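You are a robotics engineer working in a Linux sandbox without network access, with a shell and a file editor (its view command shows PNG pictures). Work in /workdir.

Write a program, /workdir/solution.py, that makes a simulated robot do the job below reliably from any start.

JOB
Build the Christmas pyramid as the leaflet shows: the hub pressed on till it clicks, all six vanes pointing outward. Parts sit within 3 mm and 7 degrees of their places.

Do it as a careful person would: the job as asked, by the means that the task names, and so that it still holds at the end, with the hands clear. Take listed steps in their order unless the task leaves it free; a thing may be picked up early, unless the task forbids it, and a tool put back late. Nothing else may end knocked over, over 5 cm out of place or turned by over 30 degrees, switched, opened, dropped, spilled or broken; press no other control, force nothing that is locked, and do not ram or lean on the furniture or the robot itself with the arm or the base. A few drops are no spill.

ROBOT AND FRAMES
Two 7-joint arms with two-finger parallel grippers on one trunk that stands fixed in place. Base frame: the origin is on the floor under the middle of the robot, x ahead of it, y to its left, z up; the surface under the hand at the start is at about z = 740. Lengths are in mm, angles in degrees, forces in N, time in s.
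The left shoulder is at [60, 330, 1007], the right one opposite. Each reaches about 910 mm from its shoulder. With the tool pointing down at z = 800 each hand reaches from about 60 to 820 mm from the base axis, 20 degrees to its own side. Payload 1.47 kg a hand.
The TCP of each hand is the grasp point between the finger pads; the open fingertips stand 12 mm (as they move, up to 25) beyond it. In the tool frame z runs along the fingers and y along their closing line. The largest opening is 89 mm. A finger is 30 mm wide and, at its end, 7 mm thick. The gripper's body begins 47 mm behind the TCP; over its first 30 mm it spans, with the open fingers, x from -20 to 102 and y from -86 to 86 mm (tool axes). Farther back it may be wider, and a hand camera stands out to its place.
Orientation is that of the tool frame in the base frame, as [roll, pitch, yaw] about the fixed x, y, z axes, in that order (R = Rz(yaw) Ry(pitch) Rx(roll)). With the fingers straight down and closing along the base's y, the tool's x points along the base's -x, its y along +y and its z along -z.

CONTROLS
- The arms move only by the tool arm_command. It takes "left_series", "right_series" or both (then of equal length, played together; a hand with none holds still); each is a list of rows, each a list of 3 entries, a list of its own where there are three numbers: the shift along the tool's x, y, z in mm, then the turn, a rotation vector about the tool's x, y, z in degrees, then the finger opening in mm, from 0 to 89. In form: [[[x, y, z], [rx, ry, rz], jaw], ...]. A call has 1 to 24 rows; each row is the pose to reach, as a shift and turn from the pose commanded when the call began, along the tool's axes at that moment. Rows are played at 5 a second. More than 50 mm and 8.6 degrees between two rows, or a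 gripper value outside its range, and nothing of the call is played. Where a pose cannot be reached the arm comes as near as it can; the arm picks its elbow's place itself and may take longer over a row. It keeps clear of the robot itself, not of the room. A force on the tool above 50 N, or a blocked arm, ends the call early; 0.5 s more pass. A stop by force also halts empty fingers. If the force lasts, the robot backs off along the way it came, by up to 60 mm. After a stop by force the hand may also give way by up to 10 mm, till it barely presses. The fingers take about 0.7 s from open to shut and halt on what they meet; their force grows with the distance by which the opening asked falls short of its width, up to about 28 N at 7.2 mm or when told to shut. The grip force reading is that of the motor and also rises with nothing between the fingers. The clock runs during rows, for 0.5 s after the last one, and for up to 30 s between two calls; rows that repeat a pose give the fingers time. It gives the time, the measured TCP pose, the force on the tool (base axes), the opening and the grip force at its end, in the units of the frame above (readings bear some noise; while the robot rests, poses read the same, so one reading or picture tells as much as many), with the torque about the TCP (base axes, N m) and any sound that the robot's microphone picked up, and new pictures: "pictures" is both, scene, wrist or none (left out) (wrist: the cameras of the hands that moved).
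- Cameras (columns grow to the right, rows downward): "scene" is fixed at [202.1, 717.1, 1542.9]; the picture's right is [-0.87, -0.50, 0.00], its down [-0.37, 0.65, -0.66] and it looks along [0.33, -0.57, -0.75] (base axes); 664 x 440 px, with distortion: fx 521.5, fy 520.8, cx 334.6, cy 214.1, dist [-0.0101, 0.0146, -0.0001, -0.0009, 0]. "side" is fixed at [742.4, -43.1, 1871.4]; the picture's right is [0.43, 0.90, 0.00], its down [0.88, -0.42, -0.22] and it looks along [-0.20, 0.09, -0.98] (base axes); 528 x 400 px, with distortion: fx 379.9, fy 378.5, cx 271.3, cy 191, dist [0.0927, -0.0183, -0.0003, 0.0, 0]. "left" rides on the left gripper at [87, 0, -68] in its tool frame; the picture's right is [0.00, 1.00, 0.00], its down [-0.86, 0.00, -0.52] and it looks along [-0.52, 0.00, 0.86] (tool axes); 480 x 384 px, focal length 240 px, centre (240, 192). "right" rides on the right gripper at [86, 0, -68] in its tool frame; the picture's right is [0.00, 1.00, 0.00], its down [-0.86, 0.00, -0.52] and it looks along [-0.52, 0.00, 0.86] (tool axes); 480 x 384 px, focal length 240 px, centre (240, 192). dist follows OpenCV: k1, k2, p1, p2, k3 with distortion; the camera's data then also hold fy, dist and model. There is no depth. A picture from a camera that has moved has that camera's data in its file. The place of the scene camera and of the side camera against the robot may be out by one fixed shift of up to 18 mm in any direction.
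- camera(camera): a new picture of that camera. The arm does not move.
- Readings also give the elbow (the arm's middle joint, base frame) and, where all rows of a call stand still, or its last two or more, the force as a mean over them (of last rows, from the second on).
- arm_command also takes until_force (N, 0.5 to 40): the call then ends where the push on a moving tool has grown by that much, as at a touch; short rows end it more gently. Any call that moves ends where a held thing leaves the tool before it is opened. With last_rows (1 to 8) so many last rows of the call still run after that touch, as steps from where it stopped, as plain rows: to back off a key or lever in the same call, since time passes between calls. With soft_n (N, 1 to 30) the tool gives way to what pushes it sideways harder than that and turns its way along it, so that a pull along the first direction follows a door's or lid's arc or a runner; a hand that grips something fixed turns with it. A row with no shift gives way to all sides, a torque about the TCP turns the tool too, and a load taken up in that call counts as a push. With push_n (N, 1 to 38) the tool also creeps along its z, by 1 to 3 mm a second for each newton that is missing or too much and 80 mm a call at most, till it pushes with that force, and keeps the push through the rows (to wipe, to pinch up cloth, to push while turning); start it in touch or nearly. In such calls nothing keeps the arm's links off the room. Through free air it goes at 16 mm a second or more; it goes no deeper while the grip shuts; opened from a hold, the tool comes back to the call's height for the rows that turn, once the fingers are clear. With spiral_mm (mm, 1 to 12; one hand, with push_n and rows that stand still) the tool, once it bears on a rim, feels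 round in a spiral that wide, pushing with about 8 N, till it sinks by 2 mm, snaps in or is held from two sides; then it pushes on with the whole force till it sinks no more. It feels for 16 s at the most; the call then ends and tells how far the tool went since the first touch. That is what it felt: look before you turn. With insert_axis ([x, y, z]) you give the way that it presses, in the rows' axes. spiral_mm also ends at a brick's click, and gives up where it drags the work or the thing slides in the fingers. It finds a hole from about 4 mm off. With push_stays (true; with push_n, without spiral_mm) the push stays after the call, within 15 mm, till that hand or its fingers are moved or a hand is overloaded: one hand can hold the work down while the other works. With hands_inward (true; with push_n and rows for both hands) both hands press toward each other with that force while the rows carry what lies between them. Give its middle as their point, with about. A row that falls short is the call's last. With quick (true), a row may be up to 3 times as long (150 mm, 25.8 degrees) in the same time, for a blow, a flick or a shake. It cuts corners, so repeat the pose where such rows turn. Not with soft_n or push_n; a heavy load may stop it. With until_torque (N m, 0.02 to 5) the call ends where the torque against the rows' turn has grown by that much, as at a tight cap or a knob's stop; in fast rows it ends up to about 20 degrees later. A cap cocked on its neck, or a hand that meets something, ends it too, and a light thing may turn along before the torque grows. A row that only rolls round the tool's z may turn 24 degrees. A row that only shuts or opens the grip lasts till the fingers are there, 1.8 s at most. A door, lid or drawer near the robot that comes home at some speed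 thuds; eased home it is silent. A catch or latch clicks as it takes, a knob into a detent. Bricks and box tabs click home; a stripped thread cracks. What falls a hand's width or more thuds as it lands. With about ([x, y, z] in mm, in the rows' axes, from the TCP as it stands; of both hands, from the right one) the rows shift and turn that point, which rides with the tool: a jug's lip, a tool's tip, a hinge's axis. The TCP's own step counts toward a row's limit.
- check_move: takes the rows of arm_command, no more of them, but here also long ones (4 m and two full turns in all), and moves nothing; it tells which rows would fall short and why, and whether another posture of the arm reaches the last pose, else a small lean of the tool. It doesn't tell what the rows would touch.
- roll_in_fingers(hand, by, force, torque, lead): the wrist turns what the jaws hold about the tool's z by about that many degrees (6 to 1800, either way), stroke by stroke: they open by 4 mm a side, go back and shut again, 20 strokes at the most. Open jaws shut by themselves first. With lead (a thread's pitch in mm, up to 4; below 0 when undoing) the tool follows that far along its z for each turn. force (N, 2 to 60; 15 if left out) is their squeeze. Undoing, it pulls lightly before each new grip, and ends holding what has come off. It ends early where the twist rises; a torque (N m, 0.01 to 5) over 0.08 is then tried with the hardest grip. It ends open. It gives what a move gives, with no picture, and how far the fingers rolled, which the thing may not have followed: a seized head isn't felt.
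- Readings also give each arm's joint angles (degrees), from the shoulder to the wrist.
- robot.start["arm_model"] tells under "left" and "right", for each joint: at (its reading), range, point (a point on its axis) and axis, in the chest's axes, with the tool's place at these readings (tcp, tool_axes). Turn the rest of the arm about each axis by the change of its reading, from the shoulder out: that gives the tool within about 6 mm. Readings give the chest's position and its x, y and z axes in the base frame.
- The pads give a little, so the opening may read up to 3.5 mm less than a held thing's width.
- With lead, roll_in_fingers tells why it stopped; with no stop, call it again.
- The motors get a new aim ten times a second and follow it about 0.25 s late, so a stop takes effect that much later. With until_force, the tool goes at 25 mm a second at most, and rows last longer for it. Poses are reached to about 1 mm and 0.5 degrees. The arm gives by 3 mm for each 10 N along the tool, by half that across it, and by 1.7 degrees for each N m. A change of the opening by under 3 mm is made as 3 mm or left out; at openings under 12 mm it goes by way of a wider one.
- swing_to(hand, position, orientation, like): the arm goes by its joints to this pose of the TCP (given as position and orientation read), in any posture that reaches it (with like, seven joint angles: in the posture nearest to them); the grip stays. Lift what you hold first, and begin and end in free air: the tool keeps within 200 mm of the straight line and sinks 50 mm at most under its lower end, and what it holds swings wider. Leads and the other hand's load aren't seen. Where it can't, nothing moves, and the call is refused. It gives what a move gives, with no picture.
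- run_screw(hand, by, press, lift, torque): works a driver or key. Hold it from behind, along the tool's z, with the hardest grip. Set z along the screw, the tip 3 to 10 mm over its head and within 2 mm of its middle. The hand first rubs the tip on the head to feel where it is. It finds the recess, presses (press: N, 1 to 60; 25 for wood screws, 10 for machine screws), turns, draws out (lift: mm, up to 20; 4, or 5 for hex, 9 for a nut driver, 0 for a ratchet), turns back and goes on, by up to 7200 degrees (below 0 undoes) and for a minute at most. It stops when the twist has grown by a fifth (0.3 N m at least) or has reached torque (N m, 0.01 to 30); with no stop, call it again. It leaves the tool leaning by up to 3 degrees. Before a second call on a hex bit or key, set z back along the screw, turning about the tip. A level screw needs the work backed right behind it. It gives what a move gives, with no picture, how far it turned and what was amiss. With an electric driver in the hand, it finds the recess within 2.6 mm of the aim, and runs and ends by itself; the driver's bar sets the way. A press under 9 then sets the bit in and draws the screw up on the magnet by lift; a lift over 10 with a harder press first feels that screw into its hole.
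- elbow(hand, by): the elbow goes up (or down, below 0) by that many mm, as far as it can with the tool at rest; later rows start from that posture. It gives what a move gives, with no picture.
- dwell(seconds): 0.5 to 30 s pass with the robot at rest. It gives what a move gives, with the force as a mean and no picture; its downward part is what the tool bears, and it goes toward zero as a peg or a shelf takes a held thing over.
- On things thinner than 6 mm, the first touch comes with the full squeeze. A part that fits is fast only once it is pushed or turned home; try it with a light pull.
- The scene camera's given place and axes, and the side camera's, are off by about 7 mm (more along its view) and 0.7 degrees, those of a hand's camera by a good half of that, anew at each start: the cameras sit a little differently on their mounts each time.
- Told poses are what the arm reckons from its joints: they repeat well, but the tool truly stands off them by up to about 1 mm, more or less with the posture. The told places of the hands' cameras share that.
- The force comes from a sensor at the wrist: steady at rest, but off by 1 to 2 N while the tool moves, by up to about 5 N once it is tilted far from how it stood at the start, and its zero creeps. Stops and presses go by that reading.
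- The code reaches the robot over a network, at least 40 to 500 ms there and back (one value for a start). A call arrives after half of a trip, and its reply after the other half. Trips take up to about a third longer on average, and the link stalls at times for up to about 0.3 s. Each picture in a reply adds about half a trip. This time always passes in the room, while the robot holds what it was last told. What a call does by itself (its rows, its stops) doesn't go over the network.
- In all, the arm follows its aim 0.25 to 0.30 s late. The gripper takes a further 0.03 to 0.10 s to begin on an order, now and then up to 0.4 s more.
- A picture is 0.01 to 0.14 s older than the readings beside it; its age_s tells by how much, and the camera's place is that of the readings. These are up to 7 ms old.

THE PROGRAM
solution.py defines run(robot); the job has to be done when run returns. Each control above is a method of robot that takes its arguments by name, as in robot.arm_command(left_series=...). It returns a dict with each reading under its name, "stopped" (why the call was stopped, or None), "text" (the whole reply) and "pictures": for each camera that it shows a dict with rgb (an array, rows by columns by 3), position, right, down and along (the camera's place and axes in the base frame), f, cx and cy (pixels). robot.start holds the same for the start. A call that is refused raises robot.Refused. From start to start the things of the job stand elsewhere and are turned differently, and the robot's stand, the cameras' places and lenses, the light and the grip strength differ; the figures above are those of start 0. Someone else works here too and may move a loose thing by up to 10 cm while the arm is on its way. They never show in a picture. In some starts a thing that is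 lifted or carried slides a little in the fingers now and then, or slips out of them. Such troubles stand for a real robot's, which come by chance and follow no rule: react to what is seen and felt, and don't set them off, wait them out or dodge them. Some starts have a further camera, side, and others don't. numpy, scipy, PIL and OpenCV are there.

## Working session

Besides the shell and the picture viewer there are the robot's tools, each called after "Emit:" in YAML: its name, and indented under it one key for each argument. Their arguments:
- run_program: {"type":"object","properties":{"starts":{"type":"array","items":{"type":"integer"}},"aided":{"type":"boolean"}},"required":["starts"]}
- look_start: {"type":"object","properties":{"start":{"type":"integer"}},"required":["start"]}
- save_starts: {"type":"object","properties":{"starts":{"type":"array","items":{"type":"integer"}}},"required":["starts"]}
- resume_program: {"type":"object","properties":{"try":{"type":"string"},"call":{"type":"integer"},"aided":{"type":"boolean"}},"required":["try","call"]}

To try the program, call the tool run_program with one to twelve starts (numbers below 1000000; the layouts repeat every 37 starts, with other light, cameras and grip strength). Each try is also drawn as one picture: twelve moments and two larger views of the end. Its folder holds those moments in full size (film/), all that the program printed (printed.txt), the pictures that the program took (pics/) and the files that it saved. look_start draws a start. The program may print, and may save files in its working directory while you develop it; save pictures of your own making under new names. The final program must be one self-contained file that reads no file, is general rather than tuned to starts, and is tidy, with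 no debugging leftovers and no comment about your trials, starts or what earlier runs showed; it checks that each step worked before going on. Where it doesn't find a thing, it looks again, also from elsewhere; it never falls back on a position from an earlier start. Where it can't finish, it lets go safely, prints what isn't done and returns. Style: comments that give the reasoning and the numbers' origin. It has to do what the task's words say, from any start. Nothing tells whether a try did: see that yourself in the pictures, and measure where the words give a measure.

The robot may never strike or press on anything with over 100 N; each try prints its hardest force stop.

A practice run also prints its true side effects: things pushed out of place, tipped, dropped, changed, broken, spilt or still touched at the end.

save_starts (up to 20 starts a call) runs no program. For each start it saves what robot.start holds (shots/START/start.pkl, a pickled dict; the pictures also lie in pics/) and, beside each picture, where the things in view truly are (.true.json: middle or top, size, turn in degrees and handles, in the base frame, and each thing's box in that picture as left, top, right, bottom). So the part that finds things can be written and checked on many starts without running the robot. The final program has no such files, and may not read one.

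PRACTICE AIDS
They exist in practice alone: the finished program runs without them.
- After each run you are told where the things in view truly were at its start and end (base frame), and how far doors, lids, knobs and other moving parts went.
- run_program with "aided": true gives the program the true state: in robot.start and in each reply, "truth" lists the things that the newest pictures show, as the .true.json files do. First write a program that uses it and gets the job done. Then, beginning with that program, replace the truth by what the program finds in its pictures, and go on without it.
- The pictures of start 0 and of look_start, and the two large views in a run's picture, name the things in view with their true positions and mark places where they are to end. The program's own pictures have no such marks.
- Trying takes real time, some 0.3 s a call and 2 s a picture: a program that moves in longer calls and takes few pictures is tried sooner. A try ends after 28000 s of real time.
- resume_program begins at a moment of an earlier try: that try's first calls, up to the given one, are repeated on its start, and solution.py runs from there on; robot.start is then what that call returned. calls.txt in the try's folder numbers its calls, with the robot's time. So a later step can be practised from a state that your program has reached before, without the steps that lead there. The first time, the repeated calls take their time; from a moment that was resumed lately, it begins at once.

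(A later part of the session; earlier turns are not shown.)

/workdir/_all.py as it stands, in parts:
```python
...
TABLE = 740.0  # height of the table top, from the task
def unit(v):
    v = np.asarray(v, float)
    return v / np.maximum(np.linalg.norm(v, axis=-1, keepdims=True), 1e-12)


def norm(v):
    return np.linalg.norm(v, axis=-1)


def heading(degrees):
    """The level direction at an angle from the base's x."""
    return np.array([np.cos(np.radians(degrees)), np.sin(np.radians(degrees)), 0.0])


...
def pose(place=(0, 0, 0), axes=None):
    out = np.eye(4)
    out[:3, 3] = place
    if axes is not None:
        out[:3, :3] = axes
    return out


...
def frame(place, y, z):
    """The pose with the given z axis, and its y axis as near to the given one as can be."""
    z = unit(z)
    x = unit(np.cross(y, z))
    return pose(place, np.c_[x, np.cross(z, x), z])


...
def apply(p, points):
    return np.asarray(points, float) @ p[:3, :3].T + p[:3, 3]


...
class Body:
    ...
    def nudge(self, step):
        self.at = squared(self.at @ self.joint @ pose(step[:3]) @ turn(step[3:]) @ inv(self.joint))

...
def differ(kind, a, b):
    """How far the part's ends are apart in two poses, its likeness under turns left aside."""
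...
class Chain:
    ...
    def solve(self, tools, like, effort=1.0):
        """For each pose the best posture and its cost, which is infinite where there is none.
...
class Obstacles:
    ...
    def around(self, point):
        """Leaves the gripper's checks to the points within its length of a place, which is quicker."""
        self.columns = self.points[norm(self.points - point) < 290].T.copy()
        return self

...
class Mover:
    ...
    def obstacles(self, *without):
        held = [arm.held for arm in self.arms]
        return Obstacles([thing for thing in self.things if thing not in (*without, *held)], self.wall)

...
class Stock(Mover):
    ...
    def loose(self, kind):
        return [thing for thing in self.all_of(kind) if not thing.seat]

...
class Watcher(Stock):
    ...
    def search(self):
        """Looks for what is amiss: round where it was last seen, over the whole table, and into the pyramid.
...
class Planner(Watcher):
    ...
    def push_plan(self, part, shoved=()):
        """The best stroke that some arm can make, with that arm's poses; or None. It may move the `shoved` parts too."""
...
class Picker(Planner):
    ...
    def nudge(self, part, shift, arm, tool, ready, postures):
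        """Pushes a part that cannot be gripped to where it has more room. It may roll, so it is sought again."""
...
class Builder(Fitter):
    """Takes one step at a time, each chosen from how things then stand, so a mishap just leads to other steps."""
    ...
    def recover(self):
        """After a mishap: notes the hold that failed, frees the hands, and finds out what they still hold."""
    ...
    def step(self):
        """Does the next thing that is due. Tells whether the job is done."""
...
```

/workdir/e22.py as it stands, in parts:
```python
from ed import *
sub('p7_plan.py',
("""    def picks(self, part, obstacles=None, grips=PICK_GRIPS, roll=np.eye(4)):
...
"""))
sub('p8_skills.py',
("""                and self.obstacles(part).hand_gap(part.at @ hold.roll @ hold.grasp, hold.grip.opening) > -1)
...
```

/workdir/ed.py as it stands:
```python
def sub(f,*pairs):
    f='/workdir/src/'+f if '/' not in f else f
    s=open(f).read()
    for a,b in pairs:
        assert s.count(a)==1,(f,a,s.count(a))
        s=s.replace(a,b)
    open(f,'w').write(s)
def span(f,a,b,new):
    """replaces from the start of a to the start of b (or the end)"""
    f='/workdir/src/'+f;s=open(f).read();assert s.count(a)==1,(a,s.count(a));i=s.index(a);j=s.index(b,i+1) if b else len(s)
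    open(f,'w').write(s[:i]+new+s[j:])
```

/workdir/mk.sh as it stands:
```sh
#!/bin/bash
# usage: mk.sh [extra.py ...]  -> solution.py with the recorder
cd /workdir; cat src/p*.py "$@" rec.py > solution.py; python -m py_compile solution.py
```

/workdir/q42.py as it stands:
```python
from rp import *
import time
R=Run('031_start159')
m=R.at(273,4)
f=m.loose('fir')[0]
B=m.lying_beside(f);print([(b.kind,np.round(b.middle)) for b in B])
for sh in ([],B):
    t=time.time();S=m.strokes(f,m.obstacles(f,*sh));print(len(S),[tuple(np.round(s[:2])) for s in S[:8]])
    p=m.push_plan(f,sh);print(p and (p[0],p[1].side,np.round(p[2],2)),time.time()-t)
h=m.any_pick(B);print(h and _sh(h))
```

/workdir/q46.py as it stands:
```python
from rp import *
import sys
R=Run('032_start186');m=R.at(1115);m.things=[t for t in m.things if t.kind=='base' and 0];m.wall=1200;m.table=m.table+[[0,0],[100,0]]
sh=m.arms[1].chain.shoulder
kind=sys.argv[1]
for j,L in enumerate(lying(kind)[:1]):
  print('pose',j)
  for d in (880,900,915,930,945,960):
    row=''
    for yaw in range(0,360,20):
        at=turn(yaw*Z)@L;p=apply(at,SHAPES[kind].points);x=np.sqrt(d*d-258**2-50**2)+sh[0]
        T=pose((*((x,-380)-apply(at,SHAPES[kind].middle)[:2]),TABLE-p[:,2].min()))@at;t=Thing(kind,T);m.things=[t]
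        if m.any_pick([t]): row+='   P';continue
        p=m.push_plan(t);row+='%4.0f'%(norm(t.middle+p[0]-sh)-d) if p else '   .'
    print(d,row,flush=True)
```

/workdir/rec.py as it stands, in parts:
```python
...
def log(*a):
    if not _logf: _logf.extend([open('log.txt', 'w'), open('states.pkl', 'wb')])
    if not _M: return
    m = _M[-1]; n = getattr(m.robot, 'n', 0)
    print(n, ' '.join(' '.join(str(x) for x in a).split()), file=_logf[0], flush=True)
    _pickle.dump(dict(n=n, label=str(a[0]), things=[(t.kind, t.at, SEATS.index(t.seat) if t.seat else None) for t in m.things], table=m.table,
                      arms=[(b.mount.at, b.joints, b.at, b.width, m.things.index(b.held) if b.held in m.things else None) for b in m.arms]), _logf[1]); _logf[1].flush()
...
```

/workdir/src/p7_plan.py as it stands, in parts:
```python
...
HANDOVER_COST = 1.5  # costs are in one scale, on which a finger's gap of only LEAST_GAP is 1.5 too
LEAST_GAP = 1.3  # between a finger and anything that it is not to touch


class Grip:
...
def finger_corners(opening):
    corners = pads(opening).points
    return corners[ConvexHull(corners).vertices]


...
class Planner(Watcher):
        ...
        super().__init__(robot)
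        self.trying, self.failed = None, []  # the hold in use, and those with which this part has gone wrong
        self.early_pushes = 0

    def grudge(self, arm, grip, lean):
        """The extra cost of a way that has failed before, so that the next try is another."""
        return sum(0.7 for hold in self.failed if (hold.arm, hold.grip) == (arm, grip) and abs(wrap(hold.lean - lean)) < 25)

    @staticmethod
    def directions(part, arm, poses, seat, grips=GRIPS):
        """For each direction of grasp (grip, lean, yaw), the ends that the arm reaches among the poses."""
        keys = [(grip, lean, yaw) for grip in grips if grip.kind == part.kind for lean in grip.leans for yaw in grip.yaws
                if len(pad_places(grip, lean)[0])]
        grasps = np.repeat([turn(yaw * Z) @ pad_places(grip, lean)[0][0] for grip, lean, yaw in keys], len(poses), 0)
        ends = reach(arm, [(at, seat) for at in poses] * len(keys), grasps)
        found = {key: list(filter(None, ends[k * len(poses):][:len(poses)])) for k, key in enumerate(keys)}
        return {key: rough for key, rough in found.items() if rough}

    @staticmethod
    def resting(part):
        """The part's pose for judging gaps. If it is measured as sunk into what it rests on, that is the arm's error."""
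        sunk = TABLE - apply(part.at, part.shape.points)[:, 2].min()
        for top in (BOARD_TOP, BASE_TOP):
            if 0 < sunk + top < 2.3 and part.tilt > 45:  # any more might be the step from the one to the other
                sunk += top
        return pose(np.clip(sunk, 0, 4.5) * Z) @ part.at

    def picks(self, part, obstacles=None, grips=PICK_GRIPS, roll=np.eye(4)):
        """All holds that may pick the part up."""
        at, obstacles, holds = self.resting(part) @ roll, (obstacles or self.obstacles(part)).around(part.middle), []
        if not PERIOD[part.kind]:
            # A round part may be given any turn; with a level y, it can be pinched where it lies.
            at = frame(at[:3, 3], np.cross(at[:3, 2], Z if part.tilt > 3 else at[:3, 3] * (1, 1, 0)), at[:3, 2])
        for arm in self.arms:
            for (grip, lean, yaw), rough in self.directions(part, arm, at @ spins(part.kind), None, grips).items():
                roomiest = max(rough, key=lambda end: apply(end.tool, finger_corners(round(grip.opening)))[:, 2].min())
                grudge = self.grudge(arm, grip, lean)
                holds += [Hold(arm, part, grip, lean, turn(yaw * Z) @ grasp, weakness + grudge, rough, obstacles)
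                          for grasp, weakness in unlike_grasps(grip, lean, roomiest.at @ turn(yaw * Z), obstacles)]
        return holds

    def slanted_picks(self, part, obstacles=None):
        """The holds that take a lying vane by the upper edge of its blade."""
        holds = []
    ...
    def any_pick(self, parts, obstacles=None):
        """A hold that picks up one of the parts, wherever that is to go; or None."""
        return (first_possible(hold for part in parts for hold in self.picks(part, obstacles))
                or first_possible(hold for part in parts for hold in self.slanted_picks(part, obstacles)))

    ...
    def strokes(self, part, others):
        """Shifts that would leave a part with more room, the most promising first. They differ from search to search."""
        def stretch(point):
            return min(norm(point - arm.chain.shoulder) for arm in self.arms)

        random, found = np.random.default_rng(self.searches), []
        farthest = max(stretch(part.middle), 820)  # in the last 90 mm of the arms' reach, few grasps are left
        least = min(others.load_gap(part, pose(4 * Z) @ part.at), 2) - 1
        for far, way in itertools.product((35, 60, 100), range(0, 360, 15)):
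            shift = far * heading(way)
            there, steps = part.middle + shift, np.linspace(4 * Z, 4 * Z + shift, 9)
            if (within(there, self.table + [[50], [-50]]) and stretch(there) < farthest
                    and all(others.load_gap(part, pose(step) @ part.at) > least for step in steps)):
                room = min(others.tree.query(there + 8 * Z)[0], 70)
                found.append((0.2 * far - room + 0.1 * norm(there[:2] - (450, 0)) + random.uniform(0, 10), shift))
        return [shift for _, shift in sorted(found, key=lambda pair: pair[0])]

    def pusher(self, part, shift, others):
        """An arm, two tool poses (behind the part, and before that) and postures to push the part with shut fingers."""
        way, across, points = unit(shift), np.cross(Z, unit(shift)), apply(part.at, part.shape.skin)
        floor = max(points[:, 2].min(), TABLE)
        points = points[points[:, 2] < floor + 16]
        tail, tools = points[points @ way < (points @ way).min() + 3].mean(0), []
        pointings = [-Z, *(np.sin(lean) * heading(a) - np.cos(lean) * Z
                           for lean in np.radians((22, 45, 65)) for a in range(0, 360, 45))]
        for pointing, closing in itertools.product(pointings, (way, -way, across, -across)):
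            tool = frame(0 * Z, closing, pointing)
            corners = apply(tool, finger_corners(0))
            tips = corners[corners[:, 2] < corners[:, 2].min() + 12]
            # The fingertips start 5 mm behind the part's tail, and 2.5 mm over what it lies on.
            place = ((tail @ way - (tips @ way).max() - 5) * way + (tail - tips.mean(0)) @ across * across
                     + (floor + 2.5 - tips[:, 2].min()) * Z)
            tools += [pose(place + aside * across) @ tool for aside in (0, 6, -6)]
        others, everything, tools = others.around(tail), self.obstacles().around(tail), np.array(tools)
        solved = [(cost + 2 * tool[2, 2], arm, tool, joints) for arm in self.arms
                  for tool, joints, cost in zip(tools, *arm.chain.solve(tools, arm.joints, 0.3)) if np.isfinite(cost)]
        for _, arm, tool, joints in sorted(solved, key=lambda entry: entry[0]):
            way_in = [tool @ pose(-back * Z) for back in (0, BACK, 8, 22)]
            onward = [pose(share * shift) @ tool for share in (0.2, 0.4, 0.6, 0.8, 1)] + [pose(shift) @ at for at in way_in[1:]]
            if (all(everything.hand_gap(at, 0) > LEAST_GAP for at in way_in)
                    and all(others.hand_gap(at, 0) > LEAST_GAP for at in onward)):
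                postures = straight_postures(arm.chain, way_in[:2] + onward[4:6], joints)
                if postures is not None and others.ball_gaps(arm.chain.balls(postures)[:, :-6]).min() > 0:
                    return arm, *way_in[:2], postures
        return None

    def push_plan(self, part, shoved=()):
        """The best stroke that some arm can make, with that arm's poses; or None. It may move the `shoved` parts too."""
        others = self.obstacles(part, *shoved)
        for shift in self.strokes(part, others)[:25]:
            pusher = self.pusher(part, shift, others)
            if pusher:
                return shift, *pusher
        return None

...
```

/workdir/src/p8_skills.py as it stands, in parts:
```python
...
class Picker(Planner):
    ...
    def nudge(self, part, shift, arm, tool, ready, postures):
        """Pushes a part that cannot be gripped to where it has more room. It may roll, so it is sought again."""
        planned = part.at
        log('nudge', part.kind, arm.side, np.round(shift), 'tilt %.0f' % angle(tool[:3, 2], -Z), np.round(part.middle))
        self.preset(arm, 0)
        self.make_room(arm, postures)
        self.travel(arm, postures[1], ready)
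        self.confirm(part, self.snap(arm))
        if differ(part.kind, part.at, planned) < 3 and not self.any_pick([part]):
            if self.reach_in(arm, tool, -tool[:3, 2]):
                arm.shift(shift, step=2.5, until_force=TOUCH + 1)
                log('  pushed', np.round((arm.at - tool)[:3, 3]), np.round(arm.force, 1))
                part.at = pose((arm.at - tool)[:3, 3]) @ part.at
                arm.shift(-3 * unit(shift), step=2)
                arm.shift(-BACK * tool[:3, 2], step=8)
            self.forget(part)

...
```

```bash
cd /workdir && cp -r src /tmp/src_032b && cat > e23.py <<'E'
from ed import *
span('p7_plan.py',"    def pusher(self, part, shift, others):","        others, everything, tools = others.around(tail)",
'''    @staticmethod
    def push_starts(part, way):
        """Yields tool poses from which shut fingers can push a part that way, each with its cost.

        A push off the part's middle turns it more than it moves it. Fingers that lean over the part
        to draw it in have to start farther behind it.
        """
        across, points = np.cross(Z, way), apply(part.at, part.shape.skin)
        floor, middle = max(points[:, 2].min(), TABLE), points.mean(0) @ across
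        points = points[points[:, 2] < floor + 16]
        pointings = [-Z, *(np.sin(lean) * heading(a) - np.cos(lean) * Z
                           for lean in np.radians((22, 45, 62)) for a in range(0, 360, 45))]
        for pointing, closing in itertools.product(pointings, (way, -way, across, -across)):
            tool = frame(0 * Z, closing, pointing)
            corners = apply(tool, finger_corners(0))
            tips = corners[corners[:, 2] < corners[:, 2].min() + 12]
            for aside, behind in itertools.product((0, 10, -10, 22, -22), (5, 20) if pointing @ way < -0.3 else (5,)):
                inside = np.ptp(tips @ across) / 2 - np.abs(points @ across - middle - aside)
                if inside.max() > 3:
                    # The fingertips start behind what lies in their lane, and 2.5 mm over what the part lies on.
                    place = (((points[inside > -2] @ way).min() - behind - (tips @ way).max()) * way
                             + (middle + aside - tips.mean(0) @ across) * across + (floor + 2.5 - tips[:, 2].min()) * Z)
                    yield pose(place) @ tool, 2 * pointing[2] + abs(aside) / 12 + behind / 30

    def pusher(self, part, shift, others):
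        """An arm, two tool poses (behind the part, and before that) and postures to push the part with shut fingers."""
        tools, costs = map(np.array, zip(*self.push_starts(part, unit(shift))))
''')
sub('p7_plan.py',
("""        others, everything, tools = others.around(tail), self.obstacles().around(tail), np.array(tools)
        solved = [(cost + 2 * tool[2, 2], arm, tool, joints) for arm in self.arms
                  for tool, joints, cost in zip(tools, *arm.chain.solve(tools, arm.joints, 0.3)) if np.isfinite(cost)]
""","""        others, everything = others.around(part.middle), self.obstacles().around(part.middle)
        solved = [(cost + awkward, arm, tool, joints) for arm in self.arms
                  for tool, cost, joints, awkward in zip(tools, costs, *arm.chain.solve(tools, arm.joints, 0.3))
                  if np.isfinite(awkward)]
"""))
E
python e23.py; sed -i "s/p=m.push_plan(t);row+='%4.0f'%(norm(t.middle+p\[0\]-sh)-d) if p else '   .'/t0=time.time();p=m.push_plan(t);row+='%4.0f'%(norm(t.middle+p[0]-sh)-d) if p else '   .';T_=max(T_,time.time()-t0)/; s/    row=''/    row='';T_=0/; s/print(d,row,flush=True)/print(d,row,'%.1fs'%T_,flush=True)/" q46.py; (OMP_NUM_THREADS=1 python q46.py vane > /tmp/o1 2>&1 &  OMP_NUM_THREADS=1 python q42.py 2>&1 | head -12; wait; cat /tmp/o1)
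```

```text
[('vane', array([617., -96., 751.]))]
5 [(np.float64(-34.0), np.float64(9.0)), (np.float64(-58.0), np.float64(16.0)), (np.float64(-30.0), np.float64(17.0)), (np.float64(-35.0), np.float64(0.0)), (np.float64(-60.0), np.float64(0.0))]
None 6.4818549156188965
10 [(np.float64(-30.0), np.float64(17.0)), (np.float64(30.0), np.float64(17.0)), (np.float64(34.0), np.float64(9.0)), (np.float64(-58.0), np.float64(16.0)), (np.float64(-34.0), np.float64(9.0)), (np.float64(58.0), np.float64(16.0)), (np.float64(-35.0), np.float64(0.0)), (np.float64(35.0), np.float64(0.0))]
(array([33.81,  9.06,  0.  ]), 'left', array([[  0.97,   0.26,   0.  , 519.27],
       [  0.26,  -0.97,   0.  , -77.65],
       [  0.  ,   0.  ,  -1.  , 767.48],
       [  0.  ,   0.  ,   0.  ,   1.  ]])) 2.8209781646728516
Traceback (most recent call last):
  File "/workdir/q42.py", line 10, in <module>
    h=m.any_pick(B);print(h and _sh(h))
                                ^^^
pose 0
880    P   P   P   P   P   P -25   P   P   P   P   P   P   P   P   P   P   P 0.1s
900    P -25   P   P   P   P -18   P   P   P   P   P   P   P   P   P   P   P 0.1s
915  -25 -25   P   P   P   P -10 -18   P   P   P   P   P  -6 -10 -18 -25 -25 0.3s
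930  -10  -6  -6   P   P   . -10 -18  -1  -1   .   .   .  -1 -10 -18 -25 -10 1.3s
945    .   .   .   .   .   .   .   .   .   .   .   .   .   .   .   .   .   . 2.0s
960    .   .   .   .   .   .   .   .   .   .   .   .   .   .   .   .   .   . 1.9s
```

```bash
cd /workdir && tail -25 rec.py; cat > x_push.py <<'E'
def _build(self):
    self.step()
    real = self.any_pick
    for k in range(5):
        try:
            part = max((v for v in self.loose('vane') if v.tilt > 45), key=lambda v: min(norm(v.middle - a.chain.shoulder) for a in self.arms))
            was = part.middle
            self.any_pick = lambda *a: None
            push = self.push_plan(part)
            log('TEST', np.round(was), 'stretch %.0f' % min(norm(was - a.chain.shoulder) for a in self.arms), 'pick', bool(real([part])), push and np.round(push[0]))
            if not push: break
            self.nudge(part, *push)
            if self.last_seen is not None: self.search()
            now = min(self.loose('vane'), key=lambda v: norm(v.middle - was))
            log('TEST moved', np.round(now.middle - was), 'tilt %.0f' % now.tilt)
        except Mishap as e:
            log('TEST mishap', e); self.recover(); self.search()
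    return False
Builder.build = _build
E
./mk.sh x_push.py
```

```text
def _sh(h): return f"{h.arm.side[0]}w{h.grip.width:.0f}l{h.lean}t{angle(h.end.tool[:3,2],-Z):.0f}({h.weakness:.1f},{h.cost:.1f})"
def _off(m, part):
    local = inv(turned_like(part.kind, m.seat_pose(part.seat), part.at)) @ part.at
    return np.round(local[:3, 3], 1), np.round(rotvec(local), 1)
def show(p): return f"{p.cost:.1f} "+_sh(p.pick)+('=>' if p.meeting else '-')+_sh(p.place)
class Recorder:
    def __init__(s, robot):
        s.r = robot; s.start = robot.start; s.Refused = robot.Refused; s.f = open('rec.pkl', 'wb'); s.n = 0; s.t = 0
        s.put(('start', {}, robot.start))
    def put(s, x):
        n, k, r = x
        if isinstance(r, dict):
            r = dict(r); r['pictures'] = {c: {**p, 'rgb': cv2.imencode('.png', p['rgb'])[1]} for c, p in (r.get('pictures') or {}).items() if c in ('left', 'right')}
        _pickle.dump((n, k, r, _time.process_time()), s.f); s.f.flush()
    def __getattr__(s, name):
        def call(**k):
            s.n += 1
            try: r = getattr(s.r, name)(**k)
            except s.Refused as e:
                s.put((name, k, str(e))); raise
            s.t = r.get('t', s.t); s.put((name, k, r)); return r
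        return call
_run = run
def run(robot):
    _run(Recorder(robot))
```

Emit:
run_program:
  starts: [186,189,183]
  aided: true

```text
start 186: the program ran to its end; ended at 186 s after 113 calls; force stops 0; side effects: none; picture: runs/033_start186/film.png
truly, at the start (base frame, mm): pyramid base middle [716.0, -42.0, 760.0], turned -102.0 degrees; platter spindle middle [882.0, 252.0, 833.0], turned 71.0 degrees; little fir middle [606.0, 352.0, 770.0], turned 153.0 degrees; little fir middle [522.0, 164.0, 770.0], turned -160.0 degrees; little fir middle [746.0, 352.0, 770.0], turned -63.0 degrees; turned post middle [723.0, 210.0, 822.0], turned -90.0 degrees; turned post middle [723.0, 150.0, 822.0], turned -90.0 degrees; red bridge bar middle [562.0, -3.0, 748.0], turned -93.0 degrees; red candle middle [613.0, 270.0, 781.0], turned -90.0 degrees; red candle middle [613.0, 210.0, 781.0], turned -90.0 degrees; red candle middle [613.0, 150.0, 781.0], turned -90.0 degrees; red candle middle [668.0, 270.0, 781.0], turned -90.0 degrees; wooden vane middle [872.0, -44.0, 749.0], turned 83.0 degrees; wooden vane middle [758.0, -205.0, 759.0], turned -166.0 degrees; wooden vane middle [914.0, -381.0, 749.0], turned -91.0 degrees; wooden vane middle [703.0, -387.0, 768.0], turned -90.0 degrees
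truly, at the end (base frame, mm): pyramid base middle [716.0, -42.0, 760.0], turned -102.0 degrees; platter spindle middle [882.0, 252.0, 833.0], turned 71.0 degrees; little fir middle [606.0, 352.0, 770.0], turned 153.0 degrees; little fir middle [522.0, 164.0, 770.0], turned -160.0 degrees; little fir middle [746.0, 352.0, 770.0], turned -63.0 degrees; turned post middle [723.0, 210.0, 822.0], turned -90.0 degrees; turned post middle [723.0, 150.0, 822.0], turned -90.0 degrees; red bridge bar middle [562.0, -3.0, 748.0], turned -93.0 degrees; red candle middle [613.0, 270.0, 781.0], turned -90.0 degrees; red candle middle [613.0, 210.0, 781.0], turned -90.0 degrees; red candle middle [613.0, 150.0, 781.0], turned -90.0 degrees; red candle middle [668.0, 270.0, 781.0], turned -90.0 degrees; wooden vane middle [863.0, -64.0, 749.0], turned 118.0 degrees; wooden vane middle [758.0, -205.0, 759.0], turned -166.0 degrees; wooden vane middle [897.0, -402.0, 749.0], turned -115.0 degrees; wooden vane middle [703.0, -387.0, 768.0], turned -90.0 degrees
Not done: spindle, fir, post, bar, candle, hub, vane

start 189: the program ran to its end; ended at 251 s after 156 calls; force stops 0; side effects: none; picture: runs/033_start189/film.png
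truly, at the start (base frame, mm): pyramid base middle [660.0, -16.0, 760.0], turned -13.0 degrees; platter spindle middle [707.0, 204.0, 838.0], turned -89.0 degrees; little fir middle [546.0, 376.0, 770.0], turned -33.0 degrees; little fir middle [471.0, 325.0, 770.0], turned -147.0 degrees; little fir middle [811.0, 241.0, 770.0], turned -77.0 degrees; turned post middle [620.0, 202.0, 822.0], turned -89.0 degrees; turned post middle [621.0, 142.0, 822.0], turned -89.0 degrees; red bridge bar middle [471.0, -29.0, 748.0], turned 87.0 degrees; red candle middle [508.0, 260.0, 781.0], turned -89.0 degrees; red candle middle [510.0, 200.0, 781.0], turned -89.0 degrees; red candle middle [511.0, 140.0, 781.0], turned -89.0 degrees; red candle middle [563.0, 261.0, 781.0], turned -89.0 degrees; wooden vane middle [439.0, -313.0, 749.0], turned 96.0 degrees; wooden vane middle [744.0, -302.0, 760.0], turned -170.0 degrees; wooden vane middle [918.0, -332.0, 749.0], turned -45.0 degrees; wooden vane middle [541.0, -264.0, 749.0], turned 75.0 degrees
truly, at the end (base frame, mm): pyramid base middle [660.0, -16.0, 760.0], turned -13.0 degrees; platter spindle middle [707.0, 204.0, 838.0], turned -89.0 degrees; little fir middle [546.0, 376.0, 770.0], turned -33.0 degrees; little fir middle [471.0, 325.0, 770.0], turned -147.0 degrees; little fir middle [811.0, 241.0, 770.0], turned -77.0 degrees; turned post middle [620.0, 202.0, 822.0], turned -89.0 degrees; turned post middle [621.0, 142.0, 822.0], turned -89.0 degrees; red bridge bar middle [471.0, -29.0, 748.0], turned 87.0 degrees; red candle middle [508.0, 260.0, 781.0], turned -89.0 degrees; red candle middle [510.0, 200.0, 781.0], turned -89.0 degrees; red candle middle [511.0, 140.0, 781.0], turned -89.0 degrees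; red candle middle [563.0, 261.0, 781.0], turned -89.0 degrees; wooden vane middle [439.0, -313.0, 749.0], turned 96.0 degrees; wooden vane middle [744.0, -302.0, 760.0], turned -170.0 degrees; wooden vane middle [864.0, -328.0, 749.0], turned -17.0 degrees; wooden vane middle [541.0, -264.0, 749.0], turned 75.0 degrees
Not done: spindle, fir, post, bar, candle, hub, vane

start 183: the program ran to its end; ended at 265 s after 159 calls; force stops 0; side effects: none; picture: runs/033_start183/film.png
truly, at the start (base frame, mm): pyramid base middle [626.0, 36.0, 760.0], turned -82.0 degrees; platter spindle middle [678.0, 415.0, 833.0], turned 158.0 degrees; little fir middle [587.0, 450.0, 770.0], turned 89.0 degrees; little fir middle [394.0, 382.0, 770.0], turned 180.0 degrees; little fir middle [466.0, 455.0, 751.0], turned 7.0 degrees; turned post middle [573.0, 310.0, 822.0], turned -90.0 degrees; turned post middle [573.0, 250.0, 822.0], turned -90.0 degrees; red bridge bar middle [430.0, 66.0, 748.0], turned 77.0 degrees; red candle middle [463.0, 370.0, 781.0], turned -90.0 degrees; red candle middle [463.0, 310.0, 781.0], turned -90.0 degrees; red candle middle [463.0, 250.0, 781.0], turned -90.0 degrees; red candle middle [518.0, 370.0, 781.0], turned -90.0 degrees; wooden vane middle [504.0, -153.0, 760.0], turned 16.0 degrees; wooden vane middle [593.0, -190.0, 768.0], turned -93.0 degrees; wooden vane middle [869.0, -209.0, 749.0], turned 6.0 degrees; wooden vane middle [427.0, -245.0, 749.0], turned -92.0 degrees
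truly, at the end (base frame, mm): pyramid base middle [626.0, 36.0, 760.0], turned -82.0 degrees; platter spindle middle [678.0, 415.0, 833.0], turned 158.0 degrees; little fir middle [587.0, 450.0, 770.0], turned 89.0 degrees; little fir middle [394.0, 382.0, 770.0], turned 180.0 degrees; little fir middle [466.0, 455.0, 751.0], turned 7.0 degrees; turned post middle [573.0, 310.0, 822.0], turned -90.0 degrees; turned post middle [573.0, 250.0, 822.0], turned -90.0 degrees; red bridge bar middle [430.0, 66.0, 748.0], turned 77.0 degrees; red candle middle [463.0, 370.0, 781.0], turned -90.0 degrees; red candle middle [463.0, 310.0, 781.0], turned -90.0 degrees; red candle middle [463.0, 250.0, 781.0], turned -90.0 degrees; red candle middle [518.0, 370.0, 781.0], turned -90.0 degrees; wooden vane middle [504.0, -153.0, 760.0], turned 16.0 degrees; wooden vane middle [593.0, -190.0, 768.0], turned -93.0 degrees; wooden vane middle [864.0, -214.0, 749.0], turned 17.0 degrees; wooden vane middle [427.0, -245.0, 749.0], turned -92.0 degrees
Not done: spindle, fir, post, bar, candle, hub, vane
```

```bash
cd /workdir && ./mk.sh; for r in runs/033*; do echo $r; grep -v "refind\|found; missing\|search" $r/log.txt | cut -c1-120; done
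```

```text
runs/033_start183
38 TEST [ 867. -210. 749.] stretch 856 pick True [ -0. -35. 0.]
38 nudge vane right [ -0. -35. 0.] tilt 45 [ 867. -210. 749.]
43 confirm vane merit 0.86 moved 1.3
43 [0.91 0.79] [ 867.6 -209.5 747.9] tilt 86.5
46 reach_in short 0.8 [-0.4 0.5 0.3]
47 pushed [ -0. -34. 0.] [-0.5 0.8 0.7]
62 TEST moved [ 3. -23. -0.] tilt 87
62 TEST [ 871. -233. 749.] stretch 857 pick True [-34. 9. 0.]
62 nudge vane right [-34. 9. 0.] tilt 45 [ 871. -233. 749.]
66 confirm vane merit 0.85 moved 0.5
66 [0.94 0.83] [ 870.9 -232.6 748.5] tilt 86.5
69 reach_in short 0.8 [-0.4 0.6 0.3]
70 pushed [-35. 10. 0.] [-0.2 0.5 0.3]
85 TEST moved [-1. 7. 0.] tilt 87
85 TEST [ 869. -226. 749.] stretch 856 pick True [-30. -18. 0.]
85 nudge vane right [-30. -18. 0.] tilt 45 [ 869. -226. 749.]
89 confirm vane merit 0.88 moved 0.5
89 [0.95 0.87] [ 869.5 -225.8 748.7] tilt 87.4
92 reach_in short 0.8 [-0.5 0.4 0.3]
93 pushed [-31. -18. -1.] [-0.5 0.3 0.1]
110 TEST moved [-3. 2. 0.] tilt 86
110 TEST [ 867. -224. 749.] stretch 854 pick True [-34. 9. 0.]
110 nudge vane right [-34. 9. 0.] tilt 45 [ 867. -224. 749.]
114 confirm vane merit 0.90 moved 2.2
114 [0.93 0.83] [ 866.8 -223.5 748.4] tilt 88.4
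117 reach_in short 0.4 [-0.4 0.4 0. ]
118 pushed [-33. 9. 1.] [-0.6 0.6 0.1]
133 TEST moved [-4. 10. -0.] tilt 87
133 TEST [ 863. -214. 749.] stretch 852 pick True [-30. -18. 0.]
133 nudge vane right [-30. -18. 0.] tilt 45 [ 863. -214. 749.]
137 confirm vane merit 0.82 moved 1.2
137 [0.93 0.86] [ 863.1 -214.3 748.3] tilt 87.5
140 reach_in short 0.9 [-0.9 0.6 0.2]
141 pushed [-30. -19. 1.] [-0.6 0.6 0.1]
157 TEST moved [ 0. 0. -0.] tilt 87
159 END False
runs/033_start186
35 TEST [873. -45. 749.] stretch 899 pick True [ 9. -34. 0.]
35 nudge vane right [ 9. -34. 0.] tilt 45 [873. -45. 749.]
40 confirm vane merit 0.81 moved 3.0
40 [0.88 0.79] [871.5 -45.2 747.9] tilt 87.0
43 reach_in short 0.6 [ 1.6 -0.3 0.9]
44 pushed [ 9. -34. -1.] [ 1.4 -0.8 0.6]
59 TEST moved [-0. 1. 1.] tilt 87
59 TEST [873. -45. 750.] stretch 899 pick True [ 9. -34. 0.]
59 nudge vane right [ 9. -34. 0.] tilt 45 [873. -45. 750.]
63 confirm vane merit 0.81 moved 3.8
63 [0.87 0.8 ] [871.6 -44.5 747. ] tilt 87.3
63 TEST moved [-1. 0. -3.] tilt 87
63 TEST [872. -45. 747.] stretch 899 pick True [ 9. -34. 0.]
63 nudge vane right [ 9. -34. 0.] tilt 45 [872. -45. 747.]
66 confirm vane merit 0.81 moved 0.8
66 [0.87 0.82] [871.8 -44.4 746.5] tilt 86.9
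69 reach_in short 0.7 [ 1. -0.4 1.4]
70 pushed [ 9. -34. -1.] [1. 0. 1.1]
85 TEST moved [ -9. -20. 1.] tilt 86
85 TEST [ 913. -382. 751.] stretch 892 pick True [ -9. -34. 0.]
85 nudge vane right [ -9. -34. 0.] tilt 45 [ 913. -382. 751.]
89 confirm vane merit 0.93 moved 4.6
89 [0.87 0.78] [ 912.1 -380.8 749.2] tilt 87.0
89 TEST moved [-1. 1. -2.] tilt 87
89 TEST [ 912. -381. 749.] stretch 892 pick True [ -9. -34. 0.]
89 nudge vane right [ -9. -34. 0.] tilt 45 [ 912. -381. 749.]
92 confirm vane merit 0.93 moved 3.5
92 [0.95 0.84] [ 912.4 -380.5 747.7] tilt 86.9
95 reach_in short 0.6 [ 0.6 -0.3 1.3]
96 pushed [ -9. -34. 0.] [-0.4 0.5 4. ]
111 TEST moved [-14. -20. -5.] tilt 86
113 END False
runs/033_start189
37 TEST [ 917. -332. 751.] stretch 895 pick True [-25. 25. 0.]
37 nudge vane right [-25. 25. 0.] tilt 45 [ 917. -332. 751.]
42 confirm vane merit 0.84 moved 1.0
42 [0.87 0.77] [ 917.4 -332.7 750.1] tilt 86.2
45 reach_in short 1.2 [-0.1 0.1 0. ]
46 pushed [-24. 24. 1.] [ 0.1 -0.6 0.8]
61 TEST moved [-16. 18. -1.] tilt 85
61 TEST [ 901. -314. 750.] stretch 880 pick True [-34. 9. 0.]
61 nudge vane right [-34. 9. 0.] tilt 45 [ 901. -314. 750.]
65 confirm vane merit 0.87 moved 1.6
65 [0.93 0.84] [ 901.2 -314.4 750.1] tilt 87.0
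68 reach_in short 0.7 [-0.4 0. -0.2]
69 pushed [-33. 8. 1.] [-0.2 0.4 -0.2]
84 TEST moved [ 3. 9. -0.] tilt 86
84 TEST [ 904. -306. 749.] stretch 883 pick True [-30. -18. 0.]
84 nudge vane right [-30. -18. 0.] tilt 45 [ 904. -306. 749.]
88 confirm vane merit 0.86 moved 1.6
88 [0.95 0.84] [ 904.4 -305.8 749.4] tilt 86.5
91 reach_in short 0.9 [-0.3 -0.1 0. ]
92 pushed [-30. -18. -0.] [ 0. -0.2 0.1]
107 TEST moved [ -6. -10. 0.] tilt 87
107 TEST [ 898. -316. 750.] stretch 877 pick True [-34. 9. 0.]
107 nudge vane right [-34. 9. 0.] tilt 45 [ 898. -316. 750.]
111 confirm vane merit 0.91 moved 0.8
111 [0.93 0.84] [ 898.1 -315.6 749.5] tilt 86.7
114 reach_in short 0.9 [ 0. -0.2 -0.1]
115 pushed [-34. 9. -0.] [ 0. -0.1 -0.1]
130 TEST moved [-29. 3. -0.] tilt 86
130 TEST [ 870. -313. 749.] stretch 850 pick True [-18. -30. 0.]
130 nudge vane right [-18. -30. 0.] tilt 45 [ 870. -313. 749.]
134 confirm vane merit 0.83 moved 0.7
134 [0.93 0.85] [ 869.7 -313.1 749.6] tilt 86.8
137 reach_in short 0.4 [-0.2 -0.1 -0.2]
138 pushed [-17. -31. 1.] [0.7 1. 2.7]
154 TEST moved [ -6. -15. 0.] tilt 87
156 END False
```

```bash
cd /workdir && cat > e24.py <<'E'
from ed import *
sub('p7_plan.py',
("""    @staticmethod
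    def push_starts(part, way):""","""    def push_starts(self, part, way):"""),
("np.cross(Z, way), apply(part.at, part.shape.skin)","np.cross(Z, way), apply(self.resting(part), part.shape.skin)"),
("if inside.max() > 3:","if inside.max() > 4:"),
("and 2.5 mm over what the part lies on.","and just over what the part lies on."),
("(floor + 2.5 - tips[:, 2].min()) * Z)","(floor + 1.7 - tips[:, 2].min()) * Z)"),
("""        farthest = max(stretch(part.middle), 820)  # in the last 90 mm of the arms' reach, few grasps are left
""","""        farthest = max(stretch(part.middle), EASY_REACH)
"""),
("""                found.append((0.2 * far - room + 0.1 * norm(there[:2] - (450, 0)) + random.uniform(0, 10), shift))
""","""                remote = 0.1 * norm(there[:2] - (450, 0)) + 0.5 * max(stretch(there) - EASY_REACH, 0)
                found.append((0.2 * far - room + remote + random.uniform(0, 10), shift))
"""),
("self.strokes(part, others)[:25]","self.strokes(part, others)[:40]"),
("""LEAST_GAP = 1.3  # between a finger and anything that it is not to touch
""","""LEAST_GAP = 1.3  # between a finger and anything that it is not to touch
EASY_REACH = 820.0  # from a shoulder; in the last 90 mm of the reach the tool has to lean, and few grasps are left
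"""))
sub('p8_skills.py',
("""        planned = part.at
        log('nudge'""","""        planned = self.resting(part)
        log('nudge'"""),
("""        if differ(part.kind, part.at, planned) < 3 and not self.any_pick([part]):
""","""        if differ(part.kind, self.resting(part), planned) < 4 and not self.any_pick([part]):
            tool = pose(part.middle - apply(planned, part.shape.middle)) @ tool
"""))
E
python e24.py; grep -n "^def differ" -A12 src/*.py; grep -n "def middle" -A3 src/*.py; grep -n "def turned_like" -A14 src/*.py; ./mk.sh x_push.py
```

```text
src/p3b_search.py:200:def differ(kind, a, b):
src/p3b_search.py-201-    """How far the part's ends are apart in two poses, its likeness under turns left aside."""
src/p3b_search.py-202-    marks = {'vane': ((0, 0, 0), (0, 0, 48), (75, 0, 28))}.get(kind, np.outer((0, SHAPES[kind].points[:, 2].max()), Z))
src/p3b_search.py-203-    if kind == 'bar':
src/p3b_search.py-204-        marks = np.array([(90, 0, 8), (-90, 0, 8)])
src/p3b_search.py-205-        return min(norm(apply(a, marks) - apply(b, marks[::way])).max() for way in (1, -1))
src/p3b_search.py-206-    return norm(apply(a, marks) - apply(b, marks)).max()
src/p3b_search.py-207-
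src/p3b_search.py-208-
src/p3b_search.py-209-def look_alikes(kind, at):
src/p3b_search.py-210-    """The poses that may be mistaken for this one: end over end, or turned by part of a period."""
src/p3b_search.py-211-    shape = SHAPES[kind]
src/p3b_search.py-212-    if kind == 'vane':
src/p1_geometry.py:202:    def middle(self):
src/p1_geometry.py-203-        return apply(self.at, self.shape.middle)
src/p1_geometry.py-204-
src/p1_geometry.py-205-    @property
src/p6_stock.py:33:def turned_like(kind, goal, at):
src/p6_stock.py-34-    """The goal, turned about its axis as near to a pose as the part's likeness allows."""
src/p6_stock.py-35-    yaw, period = yaw_between(goal, at), PERIOD[kind]
src/p6_stock.py-36-    return goal @ turn((period * round(yaw / period) if period else yaw) * Z)
src/p6_stock.py-37-
src/p6_stock.py-38-
src/p6_stock.py-39-def coloured(kind, at, views, things=()):
src/p6_stock.py-40-    """From -1 where none of a part's colour shows within its outline, to 1 where all of it does."""
src/p6_stock.py-41-    return cover(kind, at[None, :3, :3], at[None, :3, 3], views, [evidence(view, MAIN_COLOUR[kind], things) for view in views])[0]
src/p6_stock.py-42-
src/p6_stock.py-43-
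src/p6_stock.py-44-def square_round(point, half):
src/p6_stock.py-45-    return point[:2] + [[-half], [half]]
src/p6_stock.py-46-
src/p6_stock.py-47-
```

Emit:
run_program:
  starts: [186,183]
  aided: true

```text
start 186: the program ran to its end; ended at 245 s after 160 calls; force stops 0; side effects: none; picture: runs/034_start186/film.png
truly, at the start (base frame, mm): pyramid base middle [716.0, -42.0, 760.0], turned -102.0 degrees; platter spindle middle [882.0, 252.0, 833.0], turned 71.0 degrees; little fir middle [606.0, 352.0, 770.0], turned 153.0 degrees; little fir middle [522.0, 164.0, 770.0], turned -160.0 degrees; little fir middle [746.0, 352.0, 770.0], turned -63.0 degrees; turned post middle [723.0, 210.0, 822.0], turned -90.0 degrees; turned post middle [723.0, 150.0, 822.0], turned -90.0 degrees; red bridge bar middle [562.0, -3.0, 748.0], turned -93.0 degrees; red candle middle [613.0, 270.0, 781.0], turned -90.0 degrees; red candle middle [613.0, 210.0, 781.0], turned -90.0 degrees; red candle middle [613.0, 150.0, 781.0], turned -90.0 degrees; red candle middle [668.0, 270.0, 781.0], turned -90.0 degrees; wooden vane middle [872.0, -44.0, 749.0], turned 83.0 degrees; wooden vane middle [758.0, -205.0, 759.0], turned -166.0 degrees; wooden vane middle [914.0, -381.0, 749.0], turned -91.0 degrees; wooden vane middle [703.0, -387.0, 768.0], turned -90.0 degrees
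truly, at the end (base frame, mm): pyramid base middle [716.0, -42.0, 760.0], turned -102.0 degrees; platter spindle middle [882.0, 252.0, 833.0], turned 71.0 degrees; little fir middle [606.0, 352.0, 770.0], turned 153.0 degrees; little fir middle [522.0, 164.0, 770.0], turned -160.0 degrees; little fir middle [746.0, 352.0, 770.0], turned -63.0 degrees; turned post middle [723.0, 210.0, 822.0], turned -90.0 degrees; turned post middle [723.0, 150.0, 822.0], turned -90.0 degrees; red bridge bar middle [562.0, -3.0, 748.0], turned -93.0 degrees; red candle middle [613.0, 270.0, 781.0], turned -90.0 degrees; red candle middle [613.0, 210.0, 781.0], turned -90.0 degrees; red candle middle [613.0, 150.0, 781.0], turned -90.0 degrees; red candle middle [668.0, 270.0, 781.0], turned -90.0 degrees; wooden vane middle [875.0, -45.0, 749.0], turned 82.0 degrees; wooden vane middle [758.0, -205.0, 759.0], turned -166.0 degrees; wooden vane middle [914.0, -381.0, 749.0], turned -91.0 degrees; wooden vane middle [703.0, -387.0, 768.0], turned -90.0 degrees
Not done: spindle, fir, post, bar, candle, hub, vane

start 183: the program ran to its end; ended at 271 s after 165 calls; force stops 0; side effects: none; picture: runs/034_start183/film.png
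truly, at the start (base frame, mm): pyramid base middle [626.0, 36.0, 760.0], turned -82.0 degrees; platter spindle middle [678.0, 415.0, 833.0], turned 158.0 degrees; little fir middle [587.0, 450.0, 770.0], turned 89.0 degrees; little fir middle [394.0, 382.0, 770.0], turned 180.0 degrees; little fir middle [466.0, 455.0, 751.0], turned 7.0 degrees; turned post middle [573.0, 310.0, 822.0], turned -90.0 degrees; turned post middle [573.0, 250.0, 822.0], turned -90.0 degrees; red bridge bar middle [430.0, 66.0, 748.0], turned 77.0 degrees; red candle middle [463.0, 370.0, 781.0], turned -90.0 degrees; red candle middle [463.0, 310.0, 781.0], turned -90.0 degrees; red candle middle [463.0, 250.0, 781.0], turned -90.0 degrees; red candle middle [518.0, 370.0, 781.0], turned -90.0 degrees; wooden vane middle [504.0, -153.0, 760.0], turned 16.0 degrees; wooden vane middle [593.0, -190.0, 768.0], turned -93.0 degrees; wooden vane middle [869.0, -209.0, 749.0], turned 6.0 degrees; wooden vane middle [427.0, -245.0, 749.0], turned -92.0 degrees
truly, at the end (base frame, mm): pyramid base middle [626.0, 36.0, 760.0], turned -82.0 degrees; platter spindle middle [678.0, 415.0, 833.0], turned 158.0 degrees; little fir middle [587.0, 450.0, 770.0], turned 89.0 degrees; little fir middle [394.0, 382.0, 770.0], turned 180.0 degrees; little fir middle [466.0, 455.0, 751.0], turned 7.0 degrees; turned post middle [573.0, 310.0, 822.0], turned -90.0 degrees; turned post middle [573.0, 250.0, 822.0], turned -90.0 degrees; red bridge bar middle [430.0, 66.0, 748.0], turned 77.0 degrees; red candle middle [463.0, 370.0, 781.0], turned -90.0 degrees; red candle middle [463.0, 310.0, 781.0], turned -90.0 degrees; red candle middle [463.0, 250.0, 781.0], turned -90.0 degrees; red candle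 middle [518.0, 370.0, 781.0], turned -90.0 degrees; wooden vane middle [504.0, -153.0, 760.0], turned 16.0 degrees; wooden vane middle [593.0, -190.0, 768.0], turned -93.0 degrees; wooden vane middle [851.0, -231.0, 749.0], turned -6.0 degrees; wooden vane middle [427.0, -245.0, 749.0], turned -92.0 degrees
Not done: spindle, fir, post, bar, candle, hub, vane
```

```bash
cd /workdir && ./mk.sh; for r in runs/034*; do echo $r; grep -v "refind\|found; missing\|search\|confirm\|^[0-9]* \[" $r/log.txt | cut -c1-120; done
```

```text
runs/034_start183
38 TEST [ 867. -210. 749.] stretch 856 pick True [-58. -16. 0.]
38 nudge vane right [-58. -16. 0.] tilt 45 [ 867. -210. 749.]
47 reach_in short 0.5 [-0.4 0.7 0.2]
49 pushed [-57. -15. 1.] [-0.2 0.4 -0.2]
66 TEST moved [ -9. -22. -1.] tilt 87
66 TEST [ 858. -232. 749.] stretch 844 pick True [-34. 9. 0.]
66 nudge vane right [-34. 9. 0.] tilt 45 [ 858. -232. 749.]
73 reach_in short 0.4 [-0.3 0.3 0.3]
74 pushed [-34. 9. -1.] [-0.2 0.4 0. ]
91 TEST moved [ 1. 10. 0.] tilt 90
91 TEST [ 859. -222. 749.] stretch 847 pick True [-30. -18. 0.]
91 nudge vane right [-30. -18. 0.] tilt 45 [ 859. -222. 749.]
98 reach_in short 0.6 [-0.4 0.4 0.2]
99 pushed [-30. -17. 1.] [-0.5 0.4 0.3]
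114 TEST moved [-4. -3. -1.] tilt 86
114 TEST [ 855. -225. 749.] stretch 843 pick True [-34. 9. 0.]
114 nudge vane right [-34. 9. 0.] tilt 45 [ 855. -225. 749.]
121 reach_in short 0.4 [-0.6 0.1 0.1]
122 pushed [-33. 9. 0.] [-0.4 0.7 0. ]
138 TEST moved [-2. 4. -0.] tilt 87
138 TEST [ 854. -220. 748.] stretch 842 pick True [-30. -18. 0.]
138 nudge vane right [-30. -18. 0.] tilt 45 [ 854. -220. 748.]
145 reach_in short 0.5 [-0.9 0.9 0.3]
146 pushed [-30. -17. 0.] [-0.8 0.8 0.3]
163 TEST moved [ -3. -10. 0.] tilt 87
165 END False
runs/034_start186
35 TEST [873. -46. 749.] stretch 899 pick True [ 9. -34. 0.]
35 nudge vane right [ 9. -34. 0.] tilt 45 [873. -46. 749.]
43 reach_in short 0.4 [ 1.4 -0.7 0.9]
44 pushed [ 9. -34. 1.] [ 1.7 -0.9 1.1]
59 TEST moved [-0. 1. 0.] tilt 87
59 TEST [872. -44. 750.] stretch 899 pick True [ 9. -34. 0.]
59 nudge vane right [ 9. -34. 0.] tilt 45 [872. -44. 750.]
66 reach_in short 0.8 [ 1.8 -0.3 0.6]
67 pushed [ 10. -33. 0.] [ 1.5 -0.7 1.8]
82 TEST moved [ 1. -1. 1.] tilt 87
82 TEST [873. -45. 751.] stretch 899 pick True [ -0. -35. 0.]
82 nudge vane right [ -0. -35. 0.] tilt 45 [873. -45. 751.]
90 reach_in short 0.8 [ 1.5 -0.7 1. ]
91 pushed [ 1. -35. -0.] [ 1.6 -0.6 1.1]
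93 preset parks [18. 14. 7. 2. 1. 0. 1.]
108 TEST moved [-0. 0. -0.] tilt 87
108 TEST [873. -45. 750.] stretch 899 pick True [ -0. -35. 0.]
108 nudge vane right [ -0. -35. 0.] tilt 45 [873. -45. 750.]
116 reach_in short 1.0 [ 1.3 -0.7 0.9]
117 pushed [ 0. -35. 1.] [ 1.6 -0.8 1.1]
123 preset parks [18. 14. 7. 2. 0. 0. 1.]
135 TEST moved [ 1. -1. -2.] tilt 87
135 TEST [874. -46. 748.] stretch 900 pick True [ 9. -34. 0.]
135 nudge vane right [ 9. -34. 0.] tilt 45 [874. -46. 748.]
142 reach_in short 0.8 [ 1.9 -0.6 0.9]
143 pushed [ 10. -34. -0.] [ 1.5 -0.3 1.3]
158 TEST moved [2. 0. 1.] tilt 87
160 END False
```

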